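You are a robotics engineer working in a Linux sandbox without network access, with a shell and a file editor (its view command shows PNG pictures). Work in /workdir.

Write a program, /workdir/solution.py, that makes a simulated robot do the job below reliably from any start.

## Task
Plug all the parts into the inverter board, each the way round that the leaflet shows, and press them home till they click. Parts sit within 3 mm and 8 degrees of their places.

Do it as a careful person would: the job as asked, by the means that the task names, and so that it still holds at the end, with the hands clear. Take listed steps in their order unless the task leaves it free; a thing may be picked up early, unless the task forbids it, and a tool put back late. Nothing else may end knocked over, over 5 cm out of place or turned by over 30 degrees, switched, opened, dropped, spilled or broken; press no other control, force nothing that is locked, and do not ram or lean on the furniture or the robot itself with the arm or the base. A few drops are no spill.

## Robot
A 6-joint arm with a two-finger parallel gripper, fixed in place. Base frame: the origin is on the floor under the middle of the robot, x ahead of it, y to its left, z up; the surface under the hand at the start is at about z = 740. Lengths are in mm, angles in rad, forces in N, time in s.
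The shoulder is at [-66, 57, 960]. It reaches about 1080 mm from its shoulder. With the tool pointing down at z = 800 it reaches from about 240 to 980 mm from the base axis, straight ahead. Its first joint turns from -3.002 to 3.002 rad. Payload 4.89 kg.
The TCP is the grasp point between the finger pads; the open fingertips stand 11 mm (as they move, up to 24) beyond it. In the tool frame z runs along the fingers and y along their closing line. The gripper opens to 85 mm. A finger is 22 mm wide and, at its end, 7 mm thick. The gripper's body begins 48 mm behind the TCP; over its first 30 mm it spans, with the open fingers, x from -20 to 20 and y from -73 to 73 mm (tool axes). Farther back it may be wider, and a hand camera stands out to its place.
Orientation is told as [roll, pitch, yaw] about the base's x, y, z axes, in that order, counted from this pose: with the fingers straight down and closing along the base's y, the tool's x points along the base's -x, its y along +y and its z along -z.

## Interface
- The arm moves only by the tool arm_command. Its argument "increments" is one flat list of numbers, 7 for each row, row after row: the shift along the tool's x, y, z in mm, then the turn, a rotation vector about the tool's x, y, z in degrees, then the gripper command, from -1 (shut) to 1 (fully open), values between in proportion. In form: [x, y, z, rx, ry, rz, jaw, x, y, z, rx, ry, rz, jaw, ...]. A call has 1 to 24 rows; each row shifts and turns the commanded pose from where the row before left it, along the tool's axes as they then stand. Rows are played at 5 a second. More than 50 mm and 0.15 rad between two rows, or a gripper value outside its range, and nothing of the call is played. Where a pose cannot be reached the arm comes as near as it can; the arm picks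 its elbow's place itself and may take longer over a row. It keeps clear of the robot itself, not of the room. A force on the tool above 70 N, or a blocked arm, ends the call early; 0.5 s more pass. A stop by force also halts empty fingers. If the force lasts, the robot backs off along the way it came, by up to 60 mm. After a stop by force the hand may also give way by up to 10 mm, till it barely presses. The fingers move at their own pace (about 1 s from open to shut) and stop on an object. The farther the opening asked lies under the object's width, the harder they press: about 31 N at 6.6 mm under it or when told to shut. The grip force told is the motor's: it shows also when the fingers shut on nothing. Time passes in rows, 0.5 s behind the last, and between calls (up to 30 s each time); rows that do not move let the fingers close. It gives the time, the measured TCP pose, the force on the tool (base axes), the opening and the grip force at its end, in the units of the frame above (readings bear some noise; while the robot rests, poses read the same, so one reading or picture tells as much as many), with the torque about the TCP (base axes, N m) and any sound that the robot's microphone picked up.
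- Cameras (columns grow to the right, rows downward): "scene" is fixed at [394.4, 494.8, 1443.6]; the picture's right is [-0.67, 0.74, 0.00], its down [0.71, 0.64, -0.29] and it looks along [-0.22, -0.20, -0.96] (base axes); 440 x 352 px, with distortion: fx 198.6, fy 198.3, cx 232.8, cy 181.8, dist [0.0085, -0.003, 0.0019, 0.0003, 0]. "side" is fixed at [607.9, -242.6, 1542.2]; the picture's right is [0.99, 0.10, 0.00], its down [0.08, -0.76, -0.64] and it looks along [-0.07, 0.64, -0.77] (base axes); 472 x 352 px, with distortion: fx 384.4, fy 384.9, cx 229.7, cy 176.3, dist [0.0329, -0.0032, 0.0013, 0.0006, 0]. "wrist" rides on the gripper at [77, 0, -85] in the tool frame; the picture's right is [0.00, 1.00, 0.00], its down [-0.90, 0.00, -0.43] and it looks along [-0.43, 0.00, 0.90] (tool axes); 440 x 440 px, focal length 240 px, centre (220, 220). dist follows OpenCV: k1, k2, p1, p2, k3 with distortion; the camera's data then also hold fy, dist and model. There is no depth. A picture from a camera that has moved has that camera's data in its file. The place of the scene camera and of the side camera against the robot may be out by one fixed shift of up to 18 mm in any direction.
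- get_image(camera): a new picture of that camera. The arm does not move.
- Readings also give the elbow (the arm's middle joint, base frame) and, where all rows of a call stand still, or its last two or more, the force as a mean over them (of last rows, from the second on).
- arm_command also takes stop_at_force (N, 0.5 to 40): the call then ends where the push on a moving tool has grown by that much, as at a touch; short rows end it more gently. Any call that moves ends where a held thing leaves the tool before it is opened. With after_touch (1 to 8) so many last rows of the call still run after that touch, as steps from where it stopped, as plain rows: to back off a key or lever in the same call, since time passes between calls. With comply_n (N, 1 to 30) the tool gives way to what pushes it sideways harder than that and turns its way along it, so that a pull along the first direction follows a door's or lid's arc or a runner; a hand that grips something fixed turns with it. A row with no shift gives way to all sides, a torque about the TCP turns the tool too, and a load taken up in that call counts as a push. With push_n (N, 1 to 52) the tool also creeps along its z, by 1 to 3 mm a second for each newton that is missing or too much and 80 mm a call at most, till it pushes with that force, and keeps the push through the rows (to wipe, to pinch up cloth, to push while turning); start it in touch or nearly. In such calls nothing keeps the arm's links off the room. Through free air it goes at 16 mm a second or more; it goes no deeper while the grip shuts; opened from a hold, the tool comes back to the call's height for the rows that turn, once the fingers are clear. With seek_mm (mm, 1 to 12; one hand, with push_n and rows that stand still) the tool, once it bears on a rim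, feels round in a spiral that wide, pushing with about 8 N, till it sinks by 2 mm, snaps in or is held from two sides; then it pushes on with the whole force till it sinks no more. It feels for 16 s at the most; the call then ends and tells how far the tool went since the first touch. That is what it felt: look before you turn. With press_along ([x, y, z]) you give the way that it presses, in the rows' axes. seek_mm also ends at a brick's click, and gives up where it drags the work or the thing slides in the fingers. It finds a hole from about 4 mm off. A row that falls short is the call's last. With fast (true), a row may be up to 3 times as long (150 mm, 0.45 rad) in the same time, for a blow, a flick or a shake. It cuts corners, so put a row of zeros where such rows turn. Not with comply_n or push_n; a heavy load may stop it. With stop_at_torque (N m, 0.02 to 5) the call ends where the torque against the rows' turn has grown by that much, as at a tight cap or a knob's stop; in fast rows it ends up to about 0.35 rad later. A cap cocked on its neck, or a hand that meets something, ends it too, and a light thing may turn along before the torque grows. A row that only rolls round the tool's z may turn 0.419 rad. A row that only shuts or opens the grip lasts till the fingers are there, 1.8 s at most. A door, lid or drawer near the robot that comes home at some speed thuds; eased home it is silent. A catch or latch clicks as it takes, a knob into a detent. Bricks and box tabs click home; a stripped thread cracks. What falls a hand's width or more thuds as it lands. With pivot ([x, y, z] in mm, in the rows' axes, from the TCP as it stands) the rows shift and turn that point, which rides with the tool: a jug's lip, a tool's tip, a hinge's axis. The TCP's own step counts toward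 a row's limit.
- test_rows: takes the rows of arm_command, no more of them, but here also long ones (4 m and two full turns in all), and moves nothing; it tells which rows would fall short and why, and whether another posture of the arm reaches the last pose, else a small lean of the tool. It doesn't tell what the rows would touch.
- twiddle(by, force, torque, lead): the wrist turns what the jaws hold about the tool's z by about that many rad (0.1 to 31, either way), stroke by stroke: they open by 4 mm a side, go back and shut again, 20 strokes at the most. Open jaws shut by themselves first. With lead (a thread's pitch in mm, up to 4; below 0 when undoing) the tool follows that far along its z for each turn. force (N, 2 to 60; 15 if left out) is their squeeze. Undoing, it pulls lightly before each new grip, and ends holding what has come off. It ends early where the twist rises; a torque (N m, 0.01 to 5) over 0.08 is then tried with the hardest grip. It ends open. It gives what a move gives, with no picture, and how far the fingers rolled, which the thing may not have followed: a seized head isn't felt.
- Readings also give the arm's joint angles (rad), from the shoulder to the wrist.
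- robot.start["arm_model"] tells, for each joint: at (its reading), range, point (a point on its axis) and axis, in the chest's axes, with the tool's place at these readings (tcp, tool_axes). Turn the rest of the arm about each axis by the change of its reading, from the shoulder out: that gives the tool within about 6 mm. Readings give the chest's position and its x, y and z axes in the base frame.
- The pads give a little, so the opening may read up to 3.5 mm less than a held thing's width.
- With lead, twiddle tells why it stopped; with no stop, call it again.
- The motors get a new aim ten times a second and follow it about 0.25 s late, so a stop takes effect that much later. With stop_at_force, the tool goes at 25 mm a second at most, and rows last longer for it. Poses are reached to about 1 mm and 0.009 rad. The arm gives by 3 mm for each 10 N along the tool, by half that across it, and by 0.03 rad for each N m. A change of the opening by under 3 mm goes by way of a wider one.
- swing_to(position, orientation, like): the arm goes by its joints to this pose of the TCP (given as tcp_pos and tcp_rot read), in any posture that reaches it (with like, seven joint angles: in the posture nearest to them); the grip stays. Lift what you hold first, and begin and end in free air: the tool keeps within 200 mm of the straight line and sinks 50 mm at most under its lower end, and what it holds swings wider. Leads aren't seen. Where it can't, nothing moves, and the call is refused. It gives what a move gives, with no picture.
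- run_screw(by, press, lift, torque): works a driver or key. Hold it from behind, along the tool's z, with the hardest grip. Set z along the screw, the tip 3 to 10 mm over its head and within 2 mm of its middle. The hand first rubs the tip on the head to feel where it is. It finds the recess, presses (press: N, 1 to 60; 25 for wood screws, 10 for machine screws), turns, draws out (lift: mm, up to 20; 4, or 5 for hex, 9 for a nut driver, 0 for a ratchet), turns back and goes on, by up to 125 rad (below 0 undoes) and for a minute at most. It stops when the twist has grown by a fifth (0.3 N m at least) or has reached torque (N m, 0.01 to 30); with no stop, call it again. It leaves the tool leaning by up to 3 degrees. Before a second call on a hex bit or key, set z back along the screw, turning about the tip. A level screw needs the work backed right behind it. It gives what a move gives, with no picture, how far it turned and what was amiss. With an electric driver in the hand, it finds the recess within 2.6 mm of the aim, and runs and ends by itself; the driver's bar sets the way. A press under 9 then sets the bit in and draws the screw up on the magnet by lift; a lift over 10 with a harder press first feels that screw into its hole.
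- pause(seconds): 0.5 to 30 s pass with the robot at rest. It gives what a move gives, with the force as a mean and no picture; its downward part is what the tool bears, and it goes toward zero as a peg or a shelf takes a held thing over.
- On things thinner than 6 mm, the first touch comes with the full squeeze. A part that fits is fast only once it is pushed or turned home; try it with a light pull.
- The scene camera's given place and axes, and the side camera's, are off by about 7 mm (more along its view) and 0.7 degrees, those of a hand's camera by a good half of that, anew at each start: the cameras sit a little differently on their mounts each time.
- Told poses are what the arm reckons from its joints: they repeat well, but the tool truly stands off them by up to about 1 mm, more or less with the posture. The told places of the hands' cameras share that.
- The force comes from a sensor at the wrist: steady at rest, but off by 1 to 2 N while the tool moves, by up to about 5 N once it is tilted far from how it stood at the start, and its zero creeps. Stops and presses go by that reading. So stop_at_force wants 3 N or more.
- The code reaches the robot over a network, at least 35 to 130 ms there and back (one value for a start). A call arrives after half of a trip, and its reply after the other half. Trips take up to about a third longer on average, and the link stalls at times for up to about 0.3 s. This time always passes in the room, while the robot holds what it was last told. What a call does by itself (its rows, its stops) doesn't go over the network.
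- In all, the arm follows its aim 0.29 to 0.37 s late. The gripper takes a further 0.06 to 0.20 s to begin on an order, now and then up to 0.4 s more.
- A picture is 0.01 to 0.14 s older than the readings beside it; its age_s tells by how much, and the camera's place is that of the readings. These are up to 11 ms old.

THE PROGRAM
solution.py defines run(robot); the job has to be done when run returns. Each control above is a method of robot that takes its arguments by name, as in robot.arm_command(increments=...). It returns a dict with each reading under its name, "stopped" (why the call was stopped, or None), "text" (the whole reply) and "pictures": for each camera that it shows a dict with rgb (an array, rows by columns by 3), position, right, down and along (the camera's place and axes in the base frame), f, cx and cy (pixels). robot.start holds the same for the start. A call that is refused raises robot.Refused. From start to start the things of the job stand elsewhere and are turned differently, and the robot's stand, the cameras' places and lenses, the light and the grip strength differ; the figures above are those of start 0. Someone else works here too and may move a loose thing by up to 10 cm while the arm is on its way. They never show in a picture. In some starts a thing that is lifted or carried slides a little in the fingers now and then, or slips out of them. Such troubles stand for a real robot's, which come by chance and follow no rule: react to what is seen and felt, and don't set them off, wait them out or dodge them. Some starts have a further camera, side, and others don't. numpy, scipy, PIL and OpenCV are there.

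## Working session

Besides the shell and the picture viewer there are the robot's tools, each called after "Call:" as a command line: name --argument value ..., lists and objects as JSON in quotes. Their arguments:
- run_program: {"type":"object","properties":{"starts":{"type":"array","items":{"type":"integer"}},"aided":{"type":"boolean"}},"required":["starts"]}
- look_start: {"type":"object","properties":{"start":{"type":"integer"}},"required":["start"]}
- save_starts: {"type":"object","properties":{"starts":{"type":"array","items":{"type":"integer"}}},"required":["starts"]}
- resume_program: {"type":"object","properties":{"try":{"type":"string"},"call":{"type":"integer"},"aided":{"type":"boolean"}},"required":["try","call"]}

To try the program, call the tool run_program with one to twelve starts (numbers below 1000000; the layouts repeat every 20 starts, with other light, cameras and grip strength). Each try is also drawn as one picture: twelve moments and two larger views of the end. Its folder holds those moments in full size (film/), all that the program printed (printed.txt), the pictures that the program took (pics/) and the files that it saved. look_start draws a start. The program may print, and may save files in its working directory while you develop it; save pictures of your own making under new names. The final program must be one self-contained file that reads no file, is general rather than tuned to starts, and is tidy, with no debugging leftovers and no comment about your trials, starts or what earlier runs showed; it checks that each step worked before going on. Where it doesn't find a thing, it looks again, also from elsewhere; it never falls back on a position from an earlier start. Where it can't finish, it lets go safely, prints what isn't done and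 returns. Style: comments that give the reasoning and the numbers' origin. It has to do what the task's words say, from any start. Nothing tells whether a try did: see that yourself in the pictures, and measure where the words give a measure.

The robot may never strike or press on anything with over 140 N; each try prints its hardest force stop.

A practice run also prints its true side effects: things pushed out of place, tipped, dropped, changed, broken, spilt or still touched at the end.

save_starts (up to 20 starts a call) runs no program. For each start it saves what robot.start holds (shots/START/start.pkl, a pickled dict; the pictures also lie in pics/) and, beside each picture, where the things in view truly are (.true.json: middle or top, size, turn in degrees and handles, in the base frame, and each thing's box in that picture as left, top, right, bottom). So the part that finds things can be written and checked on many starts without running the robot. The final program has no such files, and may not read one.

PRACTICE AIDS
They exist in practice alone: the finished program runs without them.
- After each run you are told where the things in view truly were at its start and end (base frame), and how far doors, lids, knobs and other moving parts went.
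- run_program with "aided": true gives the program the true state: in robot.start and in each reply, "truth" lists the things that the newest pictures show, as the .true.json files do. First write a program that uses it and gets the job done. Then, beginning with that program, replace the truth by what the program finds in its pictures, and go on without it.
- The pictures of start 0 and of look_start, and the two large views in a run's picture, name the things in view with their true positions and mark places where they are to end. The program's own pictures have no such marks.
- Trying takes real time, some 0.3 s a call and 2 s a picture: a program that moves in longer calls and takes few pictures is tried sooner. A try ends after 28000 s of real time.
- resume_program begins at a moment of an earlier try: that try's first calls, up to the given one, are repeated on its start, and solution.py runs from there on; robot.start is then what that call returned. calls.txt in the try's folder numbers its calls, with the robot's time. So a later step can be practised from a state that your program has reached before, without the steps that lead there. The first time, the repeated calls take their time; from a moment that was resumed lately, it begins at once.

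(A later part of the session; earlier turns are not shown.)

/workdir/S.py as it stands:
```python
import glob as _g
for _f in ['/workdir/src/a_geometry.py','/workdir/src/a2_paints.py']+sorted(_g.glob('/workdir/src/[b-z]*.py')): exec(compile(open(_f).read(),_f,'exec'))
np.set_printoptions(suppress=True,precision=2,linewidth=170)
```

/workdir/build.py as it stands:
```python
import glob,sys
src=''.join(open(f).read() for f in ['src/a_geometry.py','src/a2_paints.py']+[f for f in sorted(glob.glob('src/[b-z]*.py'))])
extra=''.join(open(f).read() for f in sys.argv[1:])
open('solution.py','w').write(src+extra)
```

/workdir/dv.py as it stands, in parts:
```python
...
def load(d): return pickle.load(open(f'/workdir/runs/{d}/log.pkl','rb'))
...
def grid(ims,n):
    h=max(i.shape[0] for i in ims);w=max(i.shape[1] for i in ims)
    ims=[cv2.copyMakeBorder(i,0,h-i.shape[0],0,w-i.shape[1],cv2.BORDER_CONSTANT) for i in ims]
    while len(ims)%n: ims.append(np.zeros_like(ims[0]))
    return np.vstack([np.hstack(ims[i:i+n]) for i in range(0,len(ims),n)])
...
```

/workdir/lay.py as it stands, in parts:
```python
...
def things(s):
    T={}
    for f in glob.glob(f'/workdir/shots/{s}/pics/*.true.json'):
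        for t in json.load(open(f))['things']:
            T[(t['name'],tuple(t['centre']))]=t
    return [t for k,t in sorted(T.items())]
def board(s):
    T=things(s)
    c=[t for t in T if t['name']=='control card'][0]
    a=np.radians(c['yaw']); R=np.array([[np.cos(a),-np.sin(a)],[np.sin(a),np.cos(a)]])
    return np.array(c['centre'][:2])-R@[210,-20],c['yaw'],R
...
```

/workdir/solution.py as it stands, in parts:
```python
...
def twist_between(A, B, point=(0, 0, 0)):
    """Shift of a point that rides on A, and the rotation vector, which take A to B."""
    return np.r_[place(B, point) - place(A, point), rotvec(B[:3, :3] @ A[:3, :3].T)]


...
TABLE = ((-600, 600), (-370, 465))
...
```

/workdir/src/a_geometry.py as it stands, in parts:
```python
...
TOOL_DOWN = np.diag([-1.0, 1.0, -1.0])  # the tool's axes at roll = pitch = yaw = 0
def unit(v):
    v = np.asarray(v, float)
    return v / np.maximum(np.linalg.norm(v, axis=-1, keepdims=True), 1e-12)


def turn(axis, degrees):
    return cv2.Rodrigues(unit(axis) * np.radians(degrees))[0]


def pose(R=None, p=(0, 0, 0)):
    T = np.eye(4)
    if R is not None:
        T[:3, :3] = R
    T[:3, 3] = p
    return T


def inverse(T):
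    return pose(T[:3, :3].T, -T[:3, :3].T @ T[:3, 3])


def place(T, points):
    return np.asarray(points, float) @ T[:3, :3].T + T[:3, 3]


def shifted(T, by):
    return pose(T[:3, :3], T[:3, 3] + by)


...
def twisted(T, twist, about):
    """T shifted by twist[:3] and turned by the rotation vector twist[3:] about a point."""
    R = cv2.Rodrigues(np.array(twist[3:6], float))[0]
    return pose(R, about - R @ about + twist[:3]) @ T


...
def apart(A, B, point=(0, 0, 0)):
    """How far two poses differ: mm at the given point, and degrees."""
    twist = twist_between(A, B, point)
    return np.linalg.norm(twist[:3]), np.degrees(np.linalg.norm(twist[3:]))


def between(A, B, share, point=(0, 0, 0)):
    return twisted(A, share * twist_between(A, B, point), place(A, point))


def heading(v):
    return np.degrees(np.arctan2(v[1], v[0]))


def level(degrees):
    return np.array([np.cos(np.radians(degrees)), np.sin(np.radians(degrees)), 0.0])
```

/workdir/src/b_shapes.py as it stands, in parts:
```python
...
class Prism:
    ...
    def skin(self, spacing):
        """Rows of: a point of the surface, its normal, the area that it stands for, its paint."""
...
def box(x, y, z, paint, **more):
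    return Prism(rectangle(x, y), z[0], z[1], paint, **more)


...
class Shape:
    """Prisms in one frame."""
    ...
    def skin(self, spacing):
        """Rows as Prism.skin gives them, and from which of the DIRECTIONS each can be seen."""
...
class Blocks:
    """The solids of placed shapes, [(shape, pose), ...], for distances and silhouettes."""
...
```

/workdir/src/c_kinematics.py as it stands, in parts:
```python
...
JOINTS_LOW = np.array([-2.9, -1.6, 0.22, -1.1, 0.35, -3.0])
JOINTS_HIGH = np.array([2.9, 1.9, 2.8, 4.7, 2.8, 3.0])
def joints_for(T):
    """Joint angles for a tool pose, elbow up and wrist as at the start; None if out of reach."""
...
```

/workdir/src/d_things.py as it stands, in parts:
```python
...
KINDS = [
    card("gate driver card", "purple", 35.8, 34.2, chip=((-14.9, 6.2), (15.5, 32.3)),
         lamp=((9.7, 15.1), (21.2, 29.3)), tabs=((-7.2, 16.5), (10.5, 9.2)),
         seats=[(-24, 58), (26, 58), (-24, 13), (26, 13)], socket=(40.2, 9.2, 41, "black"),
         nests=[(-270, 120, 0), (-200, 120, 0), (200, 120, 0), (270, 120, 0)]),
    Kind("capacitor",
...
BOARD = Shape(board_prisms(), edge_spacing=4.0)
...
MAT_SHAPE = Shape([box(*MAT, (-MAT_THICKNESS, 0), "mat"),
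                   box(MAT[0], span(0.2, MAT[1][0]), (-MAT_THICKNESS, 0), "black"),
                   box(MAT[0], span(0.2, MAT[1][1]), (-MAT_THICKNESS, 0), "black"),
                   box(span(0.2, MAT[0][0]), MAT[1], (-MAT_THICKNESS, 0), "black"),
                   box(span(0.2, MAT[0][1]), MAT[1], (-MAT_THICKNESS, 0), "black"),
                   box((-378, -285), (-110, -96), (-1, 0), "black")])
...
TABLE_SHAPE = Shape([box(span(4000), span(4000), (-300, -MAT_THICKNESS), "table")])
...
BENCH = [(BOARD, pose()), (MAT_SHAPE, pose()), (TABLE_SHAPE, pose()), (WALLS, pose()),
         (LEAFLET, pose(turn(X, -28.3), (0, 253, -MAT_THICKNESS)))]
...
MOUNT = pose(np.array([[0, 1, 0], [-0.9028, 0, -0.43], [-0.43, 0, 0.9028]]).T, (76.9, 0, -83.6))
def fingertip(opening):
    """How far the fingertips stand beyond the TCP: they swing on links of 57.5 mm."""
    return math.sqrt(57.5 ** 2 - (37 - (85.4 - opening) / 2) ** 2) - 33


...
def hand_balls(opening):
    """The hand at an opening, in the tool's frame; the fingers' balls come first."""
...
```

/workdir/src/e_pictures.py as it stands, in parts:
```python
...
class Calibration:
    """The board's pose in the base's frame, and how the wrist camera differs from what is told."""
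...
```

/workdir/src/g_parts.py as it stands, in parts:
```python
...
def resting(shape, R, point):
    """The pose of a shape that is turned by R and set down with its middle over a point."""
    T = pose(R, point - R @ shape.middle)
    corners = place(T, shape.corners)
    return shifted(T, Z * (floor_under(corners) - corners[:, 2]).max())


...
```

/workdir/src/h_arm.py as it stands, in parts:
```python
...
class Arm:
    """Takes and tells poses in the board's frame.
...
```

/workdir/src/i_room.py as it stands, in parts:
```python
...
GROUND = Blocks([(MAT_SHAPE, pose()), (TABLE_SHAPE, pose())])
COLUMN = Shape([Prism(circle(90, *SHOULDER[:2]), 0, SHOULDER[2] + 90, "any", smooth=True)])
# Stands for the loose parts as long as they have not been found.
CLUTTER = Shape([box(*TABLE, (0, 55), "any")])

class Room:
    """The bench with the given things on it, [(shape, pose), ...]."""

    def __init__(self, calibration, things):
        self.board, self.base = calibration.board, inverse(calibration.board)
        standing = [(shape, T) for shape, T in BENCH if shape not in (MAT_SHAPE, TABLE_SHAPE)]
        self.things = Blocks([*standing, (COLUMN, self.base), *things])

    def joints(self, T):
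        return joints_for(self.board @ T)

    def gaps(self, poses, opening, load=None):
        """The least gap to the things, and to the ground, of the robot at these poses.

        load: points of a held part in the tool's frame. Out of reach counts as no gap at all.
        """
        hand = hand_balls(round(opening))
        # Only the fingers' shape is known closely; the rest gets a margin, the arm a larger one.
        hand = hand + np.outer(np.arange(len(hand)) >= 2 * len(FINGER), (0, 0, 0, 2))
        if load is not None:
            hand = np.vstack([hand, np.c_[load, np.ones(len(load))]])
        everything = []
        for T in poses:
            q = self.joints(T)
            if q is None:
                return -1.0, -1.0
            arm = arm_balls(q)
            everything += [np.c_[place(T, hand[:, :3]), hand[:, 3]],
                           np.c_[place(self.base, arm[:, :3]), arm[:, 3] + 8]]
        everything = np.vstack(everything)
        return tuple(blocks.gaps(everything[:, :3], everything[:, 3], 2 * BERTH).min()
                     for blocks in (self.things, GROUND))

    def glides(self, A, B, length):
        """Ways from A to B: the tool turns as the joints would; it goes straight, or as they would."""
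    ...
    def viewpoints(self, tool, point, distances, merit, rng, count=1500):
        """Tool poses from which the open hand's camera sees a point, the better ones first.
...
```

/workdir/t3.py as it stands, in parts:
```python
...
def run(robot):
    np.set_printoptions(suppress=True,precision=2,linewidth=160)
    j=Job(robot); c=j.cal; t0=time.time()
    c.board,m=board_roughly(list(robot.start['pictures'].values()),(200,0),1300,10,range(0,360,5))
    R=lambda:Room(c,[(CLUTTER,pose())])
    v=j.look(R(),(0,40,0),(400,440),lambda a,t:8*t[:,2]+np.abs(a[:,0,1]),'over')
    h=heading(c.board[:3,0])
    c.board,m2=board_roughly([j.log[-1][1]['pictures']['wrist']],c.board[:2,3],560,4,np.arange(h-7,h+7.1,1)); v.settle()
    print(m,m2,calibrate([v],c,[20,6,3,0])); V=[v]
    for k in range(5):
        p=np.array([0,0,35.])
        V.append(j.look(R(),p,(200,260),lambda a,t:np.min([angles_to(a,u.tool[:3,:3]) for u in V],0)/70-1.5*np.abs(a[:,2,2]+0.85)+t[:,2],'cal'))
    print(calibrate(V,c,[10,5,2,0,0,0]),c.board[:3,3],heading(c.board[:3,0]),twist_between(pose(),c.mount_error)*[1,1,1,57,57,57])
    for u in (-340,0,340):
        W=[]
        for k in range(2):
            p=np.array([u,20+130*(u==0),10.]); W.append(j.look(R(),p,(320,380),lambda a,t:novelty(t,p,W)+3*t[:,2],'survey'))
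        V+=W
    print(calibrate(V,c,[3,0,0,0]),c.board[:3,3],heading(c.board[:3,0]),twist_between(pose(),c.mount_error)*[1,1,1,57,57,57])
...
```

```bash
cd /workdir && export OMP_NUM_THREADS=1 && cat > fake.py <<'EOF'
"""Dev only: kinematic stand-in for the robot, with a flat-shaded renderer."""
import pickle, lay, numpy as np, cv2, types
import S
from S import *
NM={'round capacitor':'capacitor','black relay':'relay','yellow fuse':'fuse'}
KD={k.name:k for k in KINDS}
COL=dict(mat=(150,150,150),table=(118,140,126),pcb=(55,100,70),black=(45,45,45),grey=(120,120,123),white=(215,215,215),metal=(190,190,195),navy=(35,42,66),blue=(50,105,190),yellow=(215,180,50),copper=(160,115,40),orange=(210,110,45),green=(70,150,75),purple=(60,35,90),red=(105,28,28),any=(120,110,100))
def render(placed,cam,f=240.3,ss=2):
    n=440*ss; img=np.zeros((n,n,3),np.float32)+100; zb=np.zeros((n,n),np.float32); Ci=inverse(cam); F=f*ss; c=n/2-0.5
    for sh,T in placed:
        M=Ci@T; light=unit([0.3,-0.4,1])@T[:3,:3]
        for p in sh.prisms:
            k=len(p.outline); P=place(M,p.corners)
            if P[:,2].max()<10: continue
            faces=[(list(range(k)),k,p.paint)]*(p.facing<=0)+[(list(range(k,2*k)),k+1,p.paint)]*(p.facing>=0)
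            if not p.facing: faces+=[([i,(i+1)%k,k+(i+1)%k,k+i],i,p.side_paints[i]) for i in range(k)]
            for idx,ni,paint in faces:
                N=M[:3,:3]@p.normals[ni]; Q=P[idx]; d=N@Q[0]+(0.1 if p.facing else 0)
                if d>=0: continue
                a=Q[:,2]>10
                if not a.any(): continue
                if not a.all():
                    A,B=Q[a][:,None],Q[~a][None]; Q=np.vstack([Q[a],(A+(B-A)*((A[...,2:]-10)/(A[...,2:]-B[...,2:]))).reshape(-1,3)])
                px=c+F*Q[:,:2]/Q[:,2:]; lo=np.clip(np.floor(px.min(0)),0,n).astype(int); hi=np.clip(np.ceil(px.max(0))+1,0,n).astype(int)
                if (hi<=lo).any(): continue
                hull=cv2.convexHull(px.astype(np.float32))[:,0]; xs=np.arange(lo[0],hi[0],dtype=np.float32)[None]; ys=np.arange(lo[1],hi[1],dtype=np.float32)[:,None]
                if len(hull)<3: continue
                w=((xs-c)*np.float32(N[0]/F/d)+np.float32(N[2]/d))+(ys-c)*np.float32(N[1]/F/d); win=np.s_[lo[1]:hi[1],lo[0]:hi[0]]; m=w>zb[win]
                for u,v in zip(hull,np.roll(hull,-1,0)): m&=(v[0]-u[0])*(ys-u[1])>=(v[1]-u[1])*(xs-u[0])
                zb[win][m]=w[m]; img[win][m]=np.array(COL[paint])*(0.72+0.32*(p.normals[ni]@light))
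    img=cv2.GaussianBlur(cv2.resize(img,(440,440),interpolation=cv2.INTER_AREA),(0,0),0.5)
    return np.clip(img*0.85+np.random.normal(0,2,img.shape),0,255).astype(np.uint8)
def settle(kind,R,p):
    """nearest axis-aligned rest"""
    up=R[2]; i=np.abs(up).argmax(); u=np.eye(3)[i]*np.sign(up[i])
    if kind.round and i<2: u=unit(up*[1,1,0])
    w=R@u; ax=np.cross(w,Z)
    if np.linalg.norm(ax)>1e-6: R=turn(ax,np.degrees(np.arccos(np.clip(w[2],-1,1))))@R
    return resting(kind.shape,R,p)
def layout(s,rng,B,shuffle=False):
    parts=[]
    for t in lay.things(s):
        if 'main' in t['name']: continue
        k=KD[NM.get(t['name'],t['name'])]; p=place(inverse(B),t['centre']); yaw=t['yaw']-heading(B[:3,0])
        if 'card' in k.name:
            T=min(k.nests,key=lambda T:np.linalg.norm(T[:3,3]-p))@pose(turn(X,2.5))
        else:
            if shuffle: yaw=rng.uniform(0,360)
            if t['tilt']<20: R=np.eye(3)
            elif k.round: R=turn(X,90)@turn(Z,rng.uniform(0,360))
            else: R=turn(X,rng.choice([90,-90]))
            T=resting(k.shape,turn(Z,yaw)@R,p)
        parts.append(types.SimpleNamespace(kind=k,T=T,seated=False))
    return parts
class Robot:
    class Refused(Exception): pass
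    def __init__(s,n,seed=0,slip=0.0,slide=0.0,mover=0.0,shuffle=False):
        s.rng=np.random.default_rng(1000*seed+n); s.start=pickle.load(open(f'/workdir/shots/{n%20}/start.pkl','rb'))
        o,y,_=lay.board(n%20); s.B=pose(turn(Z,y),(*o,747)); s.parts=layout(n%20,s.rng,s.B,shuffle)
        s.T=inverse(s.B)@pose(Rotation.from_euler('xyz',s.start['tcp_rot']).as_matrix()@TOOL_DOWN,s.start['tcp_pos']); s.cmd=s.T.copy()
        s.err=twisted(pose(),s.rng.normal(size=6)*[1.5,1.5,3,.004,.004,.004],np.zeros(3)); s.w=85.; s.held=None; s.t=0; s.calls=s.pics=0; s.events=[]; s.slip,s.slide,s.mover=slip,slide,mover; s.images=[]
    def ev(s,*a): s.events.append(a); print('      [sim]',*a)
    def get_image(s,camera):
        s.pics+=1
        if camera!='wrist': return {'pictures':{camera:s.start['pictures'][camera]}}
        h,tp=s.w/2,fingertip(s.w); fing=Shape([box((-11,11),sorted((g*h,g*(h+7.5))),(tp-50,tp),'black') for g in (1,-1)])
        rgb=render([(BOARD,pose()),(Shape(MAT_SHAPE.prisms[:1]),pose()),(TABLE_SHAPE,pose()),BENCH[-1],(fing,s.T)]+[(p.kind.shape,p.T) for p in s.parts],s.T@MOUNT@s.err); C=s.B@s.T@MOUNT; s.images=s.images[-11:]+[rgb]
        return {'pictures':{'wrist':dict(rgb=rgb,position=C[:3,3],right=C[:3,0],down=C[:3,1],along=C[:3,2],f=240.3,cx=220,cy=220)},'truth':[dict(name=p.kind.name,centre=tuple(place(s.B@p.T,p.kind.shape.middle))) for p in s.parts]}
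    def hole(s,p,T):
        for H in p.kind.seats+p.kind.nests:
            for V in [H]+[H@pose(turn(Z,180))]*p.kind.reversible:
                d=place(inverse(V),place(T,(0,0,-p.kind.pin_length)))
                if np.hypot(*d[:2])<2 and d[2]<1 and apart(T,V)[1]<8: return V,any(H is q for q in p.kind.seats)
        return None,False
    def blocked(s,T):
        others=[(p.kind.shape,p.T) for p in s.parts if p is not s.held]
        hb=hand_balls(round(s.w)); g=Blocks(BENCH+others).gaps(place(T,hb[:,:3]),hb[:,3],5)
        if g.min()<-0.6: return f'hand ball {g.argmin()} at {place(T,hb[g.argmin(),:3]).round()}'
        if s.held:
            P=T@s.G; H,seat=s.hole(s.held,P)
            if H is not None: return 'bottom' if P[2,3]<H[2,3] else None
            g=Blocks(BENCH+others).gaps(place(P,s.held.kind.shape.corners),0,5).min()
            if g<-0.3 and P[2,3]<s.held.T[2,3]+1e-6-0.05 or g<-2.5: return 'load'
    def release(s):
        p,s.held=s.held,None; H,_=s.hole(p,p.T)
        if H is not None:
            if not p.seated: p.T=shifted(H,Z*(max(p.T[2,3]-H[2,3],0) if _ else 0))
        else:
            T=settle(p.kind,p.T[:3,:3],place(p.T,p.kind.shape.middle)); d=apart(T,p.T,p.kind.shape.middle); p.T=T
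            if d[0]>4 or d[1]>12: s.ev('fell',p.kind.name,np.round(d))
    def close(s,want):
        if s.held:
            if want>s.w+1: s.release(); s.w=want
            return
        if want<s.w:
            for p in s.parts:
                P=place(inverse(s.T)@p.T,p.kind.shape.skin(1.0)[0][:,:3]); tp=fingertip(max(want+8,0)); P=P[(abs(P[:,0])<11)&(P[:,2]<tp)&(P[:,2]>tp-37)&(abs(P[:,1])<s.w/2+1)]
                if len(P)>3 and np.ptp(P[:,1])>want:
                    G=inverse(s.T)@p.T; a=G[1,:3]; i=abs(a).argmax(); u=unit(a*[1,1,0]) if p.kind.round and i<2 else np.eye(3)[i]*np.sign(a[i]); v=G[:3,:3]@u; m=P.mean(0)
                    if np.linalg.norm(np.cross(v,Y))>1e-6: C=twisted(pose(),np.r_[0,0,0,unit(np.cross(v,Y))*np.arccos(min(v[1],1))],m); G=C@G; P=place(C,P)
                    s.G=shifted(G,-Y*(P[:,1].max()+P[:,1].min())/2+s.rng.normal(0,.3,3)*[1,0,1]); s.w=np.ptp(P[:,1]); s.held=p; p.T=s.T@s.G; return
        s.w=want
    def arm_command(s,increments,stop_at_force=None,push_n=None,seek_mm=None,press_along=None,**k):
        rows=np.reshape(increments,(-1,7)); assert 1<=len(rows)<=24; s.calls+=1; stopped=None; heard={}; s.t+=0.6
        if np.linalg.norm(rows[:,:3],axis=1).max()>50 or np.linalg.norm(rows[:,3:6],axis=1).max()>8.59 or abs(rows[:,6]).max()>1: raise s.Refused('row too long')
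        if seek_mm and s.held:
            H=min(s.held.kind.seats+s.held.kind.nests,key=lambda H:apart(H,s.held.T)[0]); d=(H[:3,3]-s.held.T[:3,3])*[1,1,0]
            if np.linalg.norm(d)<seek_mm: s.T=shifted(s.T,d); s.cmd=s.T.copy(); s.held.T=s.T@s.G
        if push_n:
            d=np.array(press_along if press_along is not None else Z)*3; rows=np.tile([*d,0,0,0,rows[0,6]],(8,1)); stop_at_force=push_n
        for r in rows:
            s.t+=0.2; s.close(42.5*(r[6]+1)); A=s.T; s.cmd=s.cmd@pose(Rotation.from_rotvec(np.radians(r[3:6])).as_matrix(),r[:3])
            lim=S.JOINTS_LOW.copy(),S.JOINTS_HIGH.copy(); S.JOINTS_LOW-=.1; S.JOINTS_HIGH+=.1; q=joints_for(s.B@s.cmd); S.JOINTS_LOW[:],S.JOINTS_HIGH[:]=lim
            if q is None: s.ev('UNREACHABLE'); stopped='fell short'; s.cmd=s.T.copy(); break
            L=apart(A,s.cmd)[0]; n=1 if L>15 else int(L/0.5)+1
            for i in range(n):
                T=between(A,s.cmd,(i+1)/n); b=s.blocked(T)
                if b and b.startswith('hand') and stop_at_force and stop_at_force>12 and not s.held:
                    for p in s.parts:
                        H,seat=s.hole(p,p.T)
                        if seat and not p.seated and apart(p.T,T)[0]<80: p.T=H; p.seated=True; heard={'heard':'snap'}; b=s.blocked(T)
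                if b and (stop_at_force or b!='bottom'):
                    if b=='bottom':
                        H,seat=s.hole(s.held,s.T@s.G)
                        if seat and stop_at_force>12 and not s.held.seated: s.held.seated=True; s.held.T=H; heard={'heard':'snap'}
                    elif not stop_at_force: s.ev('COLLISION',b)
                    elif b!='load': s.ev('touch',b)
                    stopped='the force on the tool changed by as much as was asked' if stop_at_force else 'force'; break
                s.T=T
                if s.held and s.held.seated and apart(s.held.T,s.T@s.G)[0]>4: s.held.seated=False; s.ev('PULLED OUT')
                if s.held and not s.held.seated: s.held.T=s.T@s.G
            if not stopped and s.held and L>15:
                if s.rng.random()<s.slide: s.G=twisted(s.G,s.rng.normal(size=6)*[2,0,2,0,.1,0],Z*10); s.held.T=s.T@s.G; s.ev('slide')
                if s.rng.random()<s.slip:
                    p,s.held=s.held,None; m=place(p.T,p.kind.shape.middle); bl=Blocks(BENCH+[(o.kind.shape,o.T) for o in s.parts if o is not p])
                    for i in range(999):
                        p.T=settle(p.kind,Rotation.random(random_state=s.rng).as_matrix(),m+s.rng.normal(0,15+i,3))
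                        if bl.gaps(place(p.T,p.kind.shape.skin(2.0)[0][:,:3])+0.2*Z,0,5).min()>0: break
                    s.w=42.5*(r[6]+1); stopped='the held thing left the tool'; s.ev('slip',p.kind.name,p.T[:,3][:3].round(),p.T[2,:3].round(1))
            if not s.held and L>5 and s.rng.random()<s.mover:
                p=min((p for p in s.parts),key=lambda p:apart(p.T,s.T)[0]+999*(s.hole(p,p.T)[0] is not None))
                if s.hole(p,p.T)[0] is None and 90<apart(p.T,s.T)[0]<250:
                    bl=Blocks(BENCH+[(o.kind.shape,o.T) for o in s.parts if o is not p])
                    for i in range(99):
                        T=resting(p.kind.shape,turn(Z,s.rng.normal(0,20))@p.T[:3,:3],place(p.T,p.kind.shape.middle)+level(s.rng.uniform(0,360))*s.rng.uniform(20,100))
                        if T[2,3]<30 and np.linalg.norm((s.B@T)[:2,3])<1050 and bl.gaps(place(T,p.kind.shape.skin(2.0)[0][:,:3])+5*Z,0,9).min()>4: p.T=T; s.ev('moved',p.kind.name,T[:3,3].round()); break
            if stopped: s.cmd=s.T.copy(); break
        W=s.B@s.T
        return dict(stopped=None if push_n else stopped,text='',t=s.t,tcp_pos=list(W[:3,3]+s.rng.normal(0,.1,3)),tcp_rot=list(Rotation.from_matrix(W[:3,:3]@TOOL_DOWN).as_euler('xyz')),ft_force=[0,0,0],gripper_width=s.w,grasp_force=31 if s.held else 0,**heard)
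EOF
cat > dbg.py <<'EOF'
from fake import *
r=Robot(1); c=Calibration(); arm=Arm(r,c); c.board=r.B; room=Room(c,[(CLUTTER,pose())]); rng=np.random.default_rng(0)
print(room.joints(arm.aim),room.gaps([arm.aim],85))
for T in itertools.islice(room.viewpoints(arm.tool,np.array([0,40,0.]),(400,440),lambda a,t:8*t[:,2],rng),2):
    print(T,room.joints(T)); print([len(g) for g in room.glides(arm.aim,T,46)])
print(arm.aim,r.start['joint angles'])
EOF
python3 dbg.py
```

```text
[1.08 0.26 1.42 1.68 1.57 1.08] (np.float64(24.0), np.float64(24.0))
[[  -0.71   -0.71    0.   -510.61]
 [  -0.71    0.71   -0.   -145.79]
 [  -0.     -0.     -1.    338.8 ]
 [   0.      0.      0.      1.  ]] [1.084, 0.257, 0.0, 1.424, 1.679, 1.574, 1.082]
```

```bash
cd /workdir && export OMP_NUM_THREADS=1 && python3 - <<'EOF'
s=open('src/i_room.py').read()
s=s.replace('''# Stands for the loose parts as long as they have not been found.
CLUTTER = Shape([box(*TABLE, (0, 55), "any")])''','''# Stands for the ground as long as the loose parts have not all been found: none is taller.
CLUTTER = Blocks([(TABLE_SHAPE, pose(None, 60 * Z))])''')
s=s.replace('''calibration, things):
        self.board, self.base = calibration.board, inverse(calibration.board)''','''calibration, things, ground=GROUND):
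        self.board, self.base, self.ground = calibration.board, inverse(calibration.board), ground''')
s=s.replace("(self.things, GROUND))","(self.things, self.ground))")
open('src/i_room.py','w').write(s)
s=open('t3.py').read()
s=s.replace("Room(c,[(CLUTTER,pose())])","Room(c,[],CLUTTER)").replace("(0,40,0)","(0,40,45)").replace("[0,0,35.]","[0,0,45.]")
open('t3.py','w').write(s)
EOF
python3 build.py t3.py && mkdir -p /tmp/w && cat > dbg.py <<'EOF'
from fake import *
import solution,os,dv; os.chdir('/tmp/w')
r=Robot(1); solution.run(r); print(r.t,r.calls,r.pics,twist_between(pose(),r.err)*[1,1,1,57,57,57])
cv2.imwrite('/workdir/v/a.png',dv.grid([i[:,:,::-1] for i in r.images[-6:]],3))
EOF
python3 dbg.py | cut -c1-170 | sed 's/np.float64//g' | awk 'NR<22 || !/rows/'
```

```text
over 13 rows [0.17 0.  ]
0.7935154438018799 0.77020663022995 0.8380024360535931
cal 22 rows [0.09 0.  ]
cal 34 rows [0.11 0.  ]
cal 11 rows [0.09 0.  ]
cal 28 rows [0.13 0.  ]
cal 9 rows [0.13 0.  ]
0.8845637583892617 [685.65 331.64 746.84] -45.00554322983645 [ 0.48 -1.95  2.72  0.1  -0.12  0.14]
survey 5 rows [0.11 0.  ]
survey 6 rows [0.08 0.  ]
survey 8 rows [0.11 0.  ]
survey 6 rows [0.37 0.  ]
survey 3 rows [0.18 0.  ]
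survey 5 rows [0.08 0.  ]
0.8471591690741505 [685.65 331.63 746.83] -45.0015994295882 [ 0.46 -1.97  2.71  0.1  -0.12  0.13]
('capacitor', ((-432.05009735601504), (25.24616070955051), (15.244389258813271))) 18 rows [0.23 0.  ]
('capacitor', ((-432.05009735601504), (25.24616070955051), (15.244389258813271))) 3 rows [0.13 0.  ]
('capacitor', ((-432.05009735601504), (25.24616070955051), (15.244389258813271))) 12 rows [0.08 0.  ]
('fuse', ((-386.08642327265886), (-61.72702699829449), (4.49414346185813))) 3 rows [0.04 0.  ]
('fuse', ((-386.08642327265886), (-61.72702699829449), (4.49414346185813))) 3 rows [0.16 0.  ]
('fuse', ((-386.08642327265886), (-61.72702699829449), (4.49414346185813))) 12 rows [0.08 0.  ]
real 7.2870261669158936
154.59999999999962 54 48 [ 0.5  -1.95  2.72  0.1  -0.12  0.13]
```

Call:
run_program --starts '[1,4,12]' --aided true

```text
start 1: the program ran to its end; ended at 184 s after 104 calls; force stops 0; side effects: none; picture: runs/011_start1/film.png
truly, at the start (base frame, mm): gate driver card middle [626.0, 555.0, 771.0], turned -45.0 degrees; gate driver card middle [576.0, 604.0, 771.0], turned -45.0 degrees; gate driver card middle [908.0, 272.0, 771.0], turned -45.0 degrees; gate driver card middle [958.0, 223.0, 771.0], turned -45.0 degrees; round capacitor middle [852.0, 432.0, 771.0], turned 72.0 degrees; round capacitor middle [603.0, 651.0, 771.0], turned 0.0 degrees; round capacitor middle [398.0, 655.0, 763.0], turned 165.0 degrees; ring choke middle [1047.0, 247.0, 757.0], turned 18.0 degrees; current sensor middle [793.0, 441.0, 755.0], turned 24.0 degrees; control card middle [820.0, 169.0, 774.0], turned -45.0 degrees; black relay middle [745.0, 121.0, 765.0], turned 89.0 degrees; yellow fuse middle [369.0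, 561.0, 752.0], turned 164.0 degrees; yellow fuse middle [695.0, 553.0, 752.0], turned 92.0 degrees; orange terminal block middle [512.0, 400.0, 763.0], turned -90.0 degrees; green terminal block middle [990.0, 304.0, 763.0], turned -142.0 degrees
truly, at the end (base frame, mm): gate driver card middle [626.0, 555.0, 771.0], turned -45.0 degrees; gate driver card middle [576.0, 604.0, 771.0], turned -45.0 degrees; gate driver card middle [908.0, 272.0, 771.0], turned -45.0 degrees; gate driver card middle [958.0, 223.0, 771.0], turned -45.0 degrees; round capacitor middle [852.0, 432.0, 771.0], turned 72.0 degrees; round capacitor middle [603.0, 651.0, 771.0], turned 0.0 degrees; round capacitor middle [398.0, 655.0, 763.0], turned 165.0 degrees; ring choke middle [1047.0, 247.0, 757.0], turned 18.0 degrees; current sensor middle [793.0, 441.0, 755.0], turned 24.0 degrees; control card middle [820.0, 169.0, 774.0], turned -45.0 degrees; black relay middle [745.0, 121.0, 765.0], turned 89.0 degrees; yellow fuse middle [369.0, 561.0, 752.0], turned 164.0 degrees; yellow fuse middle [695.0, 553.0, 752.0], turned 92.0 degrees; orange terminal block middle [512.0, 400.0, 763.0], turned -90.0 degrees; green terminal block middle [990.0, 304.0, 763.0], turned -142.0 degrees; inverter kit board middle [728.0, 375.0, 750.0], turned -45.0 degrees
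(6.539884776889721))) 40 rows [0.88 0.11]
('current sensor', (np.float64(-1.6867395517566024), np.float64(153.2921882187311), np.float64(9.572787062202337))) 4 rows [0.38 0.23]
('current sensor', (np.float64(-1.6867395517566024), np.float64(153.2921882187311), np.float64(9.572787062202337))) 3 rows [0.69 0.06]
('current sensor', (np.float64(-1.6867395517566024), np.float64(153.2921882187311), np.float64(9.572787062202337))) 23 rows [0.62 0.18]
('round capacitor', (np.float64(46.32938693392751), np.float64(188.71519361688763), np.float64(25.62464944240503))) 2 rows [1.08 0.34]
('round capacitor', (np.float64(46.32938693392751), np.float64(188.71519361688763), np.float64(25.62464944240503))) 16 rows [0.46 0.32]
('round capacitor', (np.float64(46.32938693392751), np.float64(188.71519361688763), np.float64(25.62464944240503))) 5 rows [1.13 0.19]
('black relay', (np.float64(191.10236877295054), np.float64(-106.5938387209286), np.float64(19.350962397245894))) 6 rows [0.38 0.3 ]
('black relay', (np.float64(191.10236877295054), np.float64(-106.5938387209286), np.float64(19.350962397245894))) 3 rows [0.45 0.34]
('black relay', (np.float64(191.10236877295054), np.float64(-106.5938387209286), np.float64(19.350962397245894))) 15 rows [0.15 0.21]
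('control card', (np.float64(210.03809293311437), np.float64(-19.595823182074923), np.float64(28.449514085925102))) 3 rows [0.94 0.26]
('control card', (np.float64(210.03809293311437), np.float64(-19.595823182074923), np.float64(28.449514085925102))) 8 rows [0.58 0.18]
('control card', (np.float64(210.03809293311437), np.float64(-19.595823182074923), np.float64(28.449514085925102))) 12 rows [0.75 0.2 ]
('green terminal block', (np.float64(234.40933701300023), np.float64(196.12672336671744), np.float64(17.68729440303821))) 5 rows [0.8  0.21]
('green terminal block', (np.float64(234.40933701300023), np.float64(196.12672336671744), np.float64(17.68729440303821))) 14 rows [0.4  0.18]
('green terminal block', (np.float64(234.40933701300023), np.float64(196.12672336671744), np.float64(17.68729440303821))) 4 rows [0.41 0.16]
('ring choke', (np.float64(315.0211268600664), np.float64(196.2753919888388), np.float64(11.710904581981026))) 4 rows [0.38 0.29]
('ring choke', (np.float64(315.0211268600664), np.float64(196.2753919888388), np.float64(11.710904581981026))) 10 rows [0.05 0.19]
('ring choke', (np.float64(315.0211268600664), np.float64(196.2753919888388), np.float64(11.710904581981026))) 34 rows [0.37 0.19]
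real 186.87626457214355

start 4: the program ran to its end; ended at 174 s after 102 calls; force stops 0; side effects: none; picture: runs/011_start4/film.png
truly, at the start (base frame, mm): gate driver card middle [685.0, 0.0, 771.0], turned -90.0 degrees; gate driver card middle [685.0, 70.0, 771.0], turned -90.0 degrees; gate driver card middle [685.0, -400.0, 771.0], turned -90.0 degrees; gate driver card middle [685.0, -470.0, 771.0], turned -90.0 degrees; round capacitor middle [771.0, -195.0, 771.0], turned -75.0 degrees; round capacitor middle [404.0, 177.0, 763.0], turned 99.0 degrees; round capacitor middle [422.0, 30.0, 755.0], turned -88.0 degrees; ring choke middle [550.0, -556.0, 757.0], turned -117.0 degrees; current sensor middle [469.0, -495.0, 755.0], turned 158.0 degrees; control card middle [550.0, -410.0, 774.0], turned -90.0 degrees; black relay middle [743.0, -272.0, 765.0], turned 36.0 degrees; yellow fuse middle [491.0, -19.0, 752.0], turned -126.0 degrees; yellow fuse middle [777.0, 49.0, 752.0], turned 55.0 degrees; orange terminal block middle [726.0, 93.0, 763.0], turned 84.0 degrees; green terminal block middle [624.0, -359.0, 763.0], turned -1.0 degrees; inverter main board middle [570.0, -200.0, 770.0], turned -90.0 degrees
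truly, at the end (base frame, mm): gate driver card middle [685.0, 0.0, 771.0], turned -90.0 degrees; gate driver card middle [685.0, 70.0, 771.0], turned -90.0 degrees; gate driver card middle [685.0, -400.0, 771.0], turned -90.0 degrees; gate driver card middle [685.0, -470.0, 771.0], turned -90.0 degrees; round capacitor middle [771.0, -195.0, 771.0], turned -75.0 degrees; round capacitor middle [404.0, 177.0, 763.0], turned 99.0 degrees; round capacitor middle [422.0, 30.0, 755.0], turned -88.0 degrees; ring choke middle [550.0, -556.0, 757.0], turned -117.0 degrees; current sensor middle [469.0, -495.0, 755.0], turned 158.0 degrees; control card middle [550.0, -410.0, 774.0], turned -90.0 degrees; black relay middle [743.0, -272.0, 765.0], turned 36.0 degrees; yellow fuse middle [491.0, -19.0, 752.0], turned -126.0 degrees; yellow fuse middle [777.0, 49.0, 752.0], turned 55.0 degrees; orange terminal block middle [726.0, 93.0, 763.0], turned 84.0 degrees; green terminal block middle [624.0, -359.0, 763.0], turned -1.0 degrees; inverter main board middle [570.0, -200.0, 770.0], turned -90.0 degrees
4(200.69454641332584), np.float64(24.4111009537869))) 10 rows [0.08 0.09]
no view ('inverter leaflet', (np.float64(0.3596321260529862), np.float64(349.7302307360544), np.float64(126.35272091367472)))
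no view ('inverter leaflet', (np.float64(0.3596321260529862), np.float64(349.7302307360544), np.float64(126.35272091367472)))
no view ('inverter leaflet', (np.float64(0.3596321260529862), np.float64(349.7302307360544), np.float64(126.35272091367472)))
('black relay', (np.float64(72.21733891696658), np.float64(172.65476832546983), np.float64(18.38165725850513))) 3 rows [0.56 0.31]
('black relay', (np.float64(72.21733891696658), np.float64(172.65476832546983), np.float64(18.38165725850513))) 8 rows [0.79 0.1 ]
('black relay', (np.float64(72.21733891696658), np.float64(172.65476832546983), np.float64(18.38165725850513))) 27 rows [0.2  0.14]
('green terminal block', (np.float64(159.15828739816283), np.float64(53.61162827045405), np.float64(16.381086581955856))) 3 rows [0.43 0.22]
('green terminal block', (np.float64(159.15828739816283), np.float64(53.61162827045405), np.float64(16.381086581955856))) 4 rows [0.49 0.19]
('green terminal block', (np.float64(159.15828739816283), np.float64(53.61162827045405), np.float64(16.381086581955856))) 14 rows [0.61 0.1 ]
('control card', (np.float64(210.1279176715741), np.float64(-20.40910719736155), np.float64(27.38233699249747))) 2 rows [0.59 0.19]
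('control card', (np.float64(210.1279176715741), np.float64(-20.40910719736155), np.float64(27.38233699249747))) 3 rows [0.71 0.18]
('control card', (np.float64(210.1279176715741), np.float64(-20.40910719736155), np.float64(27.38233699249747))) 13 rows [0.71 0.07]
('current sensor', (np.float64(295.07856753595473), np.float64(-101.45763772492711), np.float64(8.368584418592945))) 4 rows [0.49 0.18]
('current sensor', (np.float64(295.07856753595473), np.float64(-101.45763772492711), np.float64(8.368584418592945))) 3 rows [0.38 0.35]
('current sensor', (np.float64(295.07856753595473), np.float64(-101.45763772492711), np.float64(8.368584418592945))) 32 rows [0.89 0.2 ]
('ring choke', (np.float64(356.11906308048947), np.float64(-20.486643864209896), np.float64(10.306639341793812))) 3 rows [0.51 0.06]
('ring choke', (np.float64(356.11906308048947), np.float64(-20.486643864209896), np.float64(10.306639341793812))) 3 rows [0.55 0.14]
('ring choke', (np.float64(356.11906308048947), np.float64(-20.486643864209896), np.float64(10.306639341793812))) 19 rows [0.62 0.03]
real 184.35262322425842

start 12: the program ran to its end; ended at 158 s after 103 calls; force stops 0; side effects: none; picture: runs/011_start12/film.png
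truly, at the start (base frame, mm): gate driver card middle [555.0, 626.0, 771.0], turned -45.0 degrees; gate driver card middle [505.0, 675.0, 771.0], turned -45.0 degrees; gate driver card middle [838.0, 343.0, 771.0], turned -45.0 degrees; gate driver card middle [887.0, 293.0, 771.0], turned -45.0 degrees; round capacitor middle [394.0, 472.0, 771.0], turned 132.0 degrees; round capacitor middle [729.0, 474.0, 771.0], turned -39.0 degrees; round capacitor middle [392.0, 776.0, 755.0], turned 49.0 degrees; ring choke middle [943.0, 149.0, 753.0], turned 62.0 degrees; current sensor middle [824.0, 393.0, 755.0], turned -109.0 degrees; control card middle [749.0, 240.0, 774.0], turned -45.0 degrees; black relay middle [463.0, 343.0, 754.0], turned 41.0 degrees; yellow fuse middle [586.0, 665.0, 752.0], turned -138.0 degrees; yellow fuse middle [559.0, 689.0, 752.0], turned -144.0 degrees; orange terminal block middle [390.0, 537.0, 763.0], turned 42.0 degrees; green terminal block middle [697.0, 211.0, 763.0], turned 140.0 degrees; inverter main board middle [615.0, 403.0, 770.0], turned -45.0 degrees
truly, at the end (base frame, mm): gate driver card middle [555.0, 626.0, 771.0], turned -45.0 degrees; gate driver card middle [505.0, 675.0, 771.0], turned -45.0 degrees; gate driver card middle [838.0, 343.0, 771.0], turned -45.0 degrees; gate driver card middle [887.0, 293.0, 771.0], turned -45.0 degrees; round capacitor middle [394.0, 472.0, 771.0], turned 132.0 degrees; round capacitor middle [729.0, 474.0, 771.0], turned -39.0 degrees; round capacitor middle [417.0, 863.0, 755.0], turned -151.0 degrees; ring choke middle [943.0, 149.0, 753.0], turned 62.0 degrees; current sensor middle [824.0, 393.0, 755.0], turned -109.0 degrees; control card middle [749.0, 240.0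, 774.0], turned -45.0 degrees; black relay middle [463.0, 343.0, 754.0], turned 41.0 degrees; yellow fuse middle [586.0, 665.0, 752.0], turned -138.0 degrees; yellow fuse middle [559.0, 689.0, 752.0], turned -144.0 degrees; orange terminal block middle [390.0, 537.0, 763.0], turned 42.0 degrees; green terminal block middle [697.0, 211.0, 763.0], turned 140.0 degrees; inverter main board middle [615.0, 403.0, 770.0], turned -45.0 degrees
982576422846), np.float64(7.89620344720845))) 30 rows [0.22 0.19]
no view ('inverter kit board', (np.float64(2.1794566626226697), np.float64(58.362795768311116), np.float64(3.74335739446758)))
no view ('inverter kit board', (np.float64(2.1794566626226697), np.float64(58.362795768311116), np.float64(3.74335739446758)))
no view ('inverter kit board', (np.float64(2.1794566626226697), np.float64(58.362795768311116), np.float64(3.74335739446758)))
('round capacitor', (np.float64(32.00420983597692), np.float64(129.03586983510468), np.float64(24.69092766163726))) 7 rows [0.54 0.3 ]
('round capacitor', (np.float64(32.00420983597692), np.float64(129.03586983510468), np.float64(24.69092766163726))) 5 rows [0.12 0.17]
('round capacitor', (np.float64(32.00420983597692), np.float64(129.03586983510468), np.float64(24.69092766163726))) 31 rows [0.16 0.36]
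('current sensor', (np.float64(156.47006481919945), np.float64(138.7067639433626), np.float64(8.668295217426362))) 3 rows [0.58 0.36]
('current sensor', (np.float64(156.47006481919945), np.float64(138.7067639433626), np.float64(8.668295217426362))) 6 rows [0.26 0.21]
('current sensor', (np.float64(156.47006481919945), np.float64(138.7067639433626), np.float64(8.668295217426362))) 3 rows [0.15 0.02]
('green terminal block', (np.float64(194.97992442517656), np.float64(-79.85133721200373), np.float64(16.81367013136503))) 4 rows [0.67 0.22]
('green terminal block', (np.float64(194.97992442517656), np.float64(-79.85133721200373), np.float64(16.81367013136503))) 4 rows [0.59 0.14]
('green terminal block', (np.float64(194.97992442517656), np.float64(-79.85133721200373), np.float64(16.81367013136503))) 33 rows [0.81 0.19]
('control card', (np.float64(211.34489825684872), np.float64(-22.596657255540435), np.float64(27.77219441940929))) 3 rows [0.38 0.26]
('control card', (np.float64(211.34489825684872), np.float64(-22.596657255540435), np.float64(27.77219441940929))) 4 rows [1.07 0.09]
('control card', (np.float64(211.34489825684872), np.float64(-22.596657255540435), np.float64(27.77219441940929))) 10 rows [0.26 0.21]
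('ring choke', (np.float64(412.99465242549627), np.float64(49.868439778530615), np.float64(6.696465355705641))) 5 rows [0.35 0.18]
('ring choke', (np.float64(412.99465242549627), np.float64(49.868439778530615), np.float64(6.696465355705641))) 10 rows [0.82 0.26]
('ring choke', (np.float64(412.99465242549627), np.float64(49.868439778530615), np.float64(6.696465355705641))) 5 rows [0.38 0.27]
real 173.38573479652405
```

```bash
cd /workdir; for r in runs/011*; do echo $r; grep -v rows $r/printed.txt | cut -c1-200; tail -2 $r/calls.txt | head -1; grep rows $r/printed.txt | sed 's/.*rows//' | tr -d '\n'; echo; done
```

```text
runs/011_start1
0.7935537695884705 0.7078109979629517 0.5795868772782503
0.6711772665764547 [685.72 331.44 745.64] -44.97185558915437 [-0.12  0.09 -5.49 -0.46 -0.06  0.06]
0.5896285215656943 [685.6  331.6  745.59] -45.10112736650313 [-0.02  0.54 -5.37 -0.37 -0.11  0.18]
real 186.87626457214355
103 183.4 s arm_command
 [0.35 0.35] [0.54 0.28] [0.46 0.15] [0.71 0.36] [0.47 0.19] [0.28 0.28] [0.75 0.17] [0.54 0.17] [0.71 0.28] [0.7  0.17] [0.38 0.11] [0.85 0.1 ] [0.73 0.2 ] [0.65 0.3 ] [0.34 0.16] [0.99 0.1 ] [0.16 0.31] [0.23 0.27] [0.49 0.1 ] [0.5  0.13] [0.56 0.08] [0.28 0.29] [0.77 0.33] [0.55 0.2 ] [0.85 0.2 ] [0.9  0.19] [1.   0.16] [0.22 0.13] [0.79 0.35] [0.88 0.11] [0.38 0.23] [0.69 0.06] [0.62 0.18] [1.08 0.34] [0.46 0.32] [1.13 0.19] [0.38 0.3 ] [0.45 0.34] [0.15 0.21] [0.94 0.26] [0.58 0.18] [0.75 0.2 ] [0.8  0.21] [0.4  0.18] [0.41 0.16] [0.38 0.29] [0.05 0.19] [0.37 0.19]
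runs/011_start12
0.8365211486816406 0.6912075281143188 0.7320261437908496
0.8106330501507262 [615.24 405.17 746.31] -44.902407356644574 [-2.08 -1.4   5.58 -0.31  0.08 -0.4 ]
0.7654723127035831 [615.26 405.2  746.22] -44.89983393502161 [-2.34 -1.81  5.5  -0.4   0.13 -0.39]
no view ('inverter kit board', (np.float64(2.1794566626226697), np.float64(58.362795768311116), np.float64(3.74335739446758)))
no view ('inverter kit board', (np.float64(2.1794566626226697), np.float64(58.362795768311116), np.float64(3.74335739446758)))
no view ('inverter kit board', (np.float64(2.1794566626226697), np.float64(58.362795768311116), np.float64(3.74335739446758)))
real 173.38573479652405
102 157.7 s arm_command
 [0.51 0.25] [0.65 0.06] [0.24 0.21] [0.71 0.29] [0.73 0.12] [0.45 0.13] [0.58 0.24] [0.36 0.07] [0.81 0.13] [1.03 0.21] [0.43 0.25] [0.13 0.14] [1.05 0.17] [1.36 0.17] [1.03 0.15] [0.8  0.19] [0.62 0.27] [0.87 0.2 ] [0.48 0.07] [0.49 0.23] [0.46 0.28] [0.87 0.11] [0.57 0.06] [0.24 0.25] [0.42 0.27] [0.67 0.2 ] [0.95 0.06] [0.89 0.21] [0.24 0.26] [0.39 0.2 ] [0.63 0.33] [0.76 0.11] [0.22 0.19] [0.54 0.3 ] [0.12 0.17] [0.16 0.36] [0.58 0.36] [0.26 0.21] [0.15 0.02] [0.67 0.22] [0.59 0.14] [0.81 0.19] [0.38 0.26] [1.07 0.09] [0.26 0.21] [0.35 0.18] [0.82 0.26] [0.38 0.27]
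runs/011_start4
0.8376036286354065 0.6878975033760071 0.7482435597189696
0.809 [ 570.22 -199.84  746.6 ] -89.96935063415327 [ 0.93 -1.64  1.6   0.05  0.67 -0.01]
0.7352941176470589 [ 570.32 -199.88  746.52] -89.97207811578474 [ 1.17 -2.    1.5  -0.04  0.61 -0.03]
no view ('inverter leaflet', (np.float64(0.3596321260529862), np.float64(349.7302307360544), np.float64(126.35272091367472)))
no view ('inverter leaflet', (np.float64(0.3596321260529862), np.float64(349.7302307360544), np.float64(126.35272091367472)))
no view ('inverter leaflet', (np.float64(0.3596321260529862), np.float64(349.7302307360544), np.float64(126.35272091367472)))
real 184.35262322425842
101 174.1 s arm_command
 [0.75 0.21] [0.44 0.33] [0.46 0.31] [0.48 0.38] [1.03 0.31] [0.53 0.29] [0.2  0.22] [1.2  0.21] [0.62 0.19] [1.09 0.19] [0.55 0.24] [0.83 0.22] [1.08 0.29] [1.06 0.3 ] [0.6  0.38] [0.42 0.34] [0.96 0.19] [0.3  0.15] [0.11 0.21] [0.46 0.25] [0.18 0.13] [0.43 0.29] [0.64 0.15] [0.89 0.36] [0.56 0.3 ] [0.93 0.21] [0.64 0.21] [0.17 0.2 ] [0.39 0.37] [0.48 0.25] [0.5  0.18] [0.83 0.21] [0.08 0.09] [0.56 0.31] [0.79 0.1 ] [0.2  0.14] [0.43 0.22] [0.49 0.19] [0.61 0.1 ] [0.59 0.19] [0.71 0.18] [0.71 0.07] [0.49 0.18] [0.38 0.35] [0.89 0.2 ] [0.51 0.06] [0.55 0.14] [0.62 0.03]
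```

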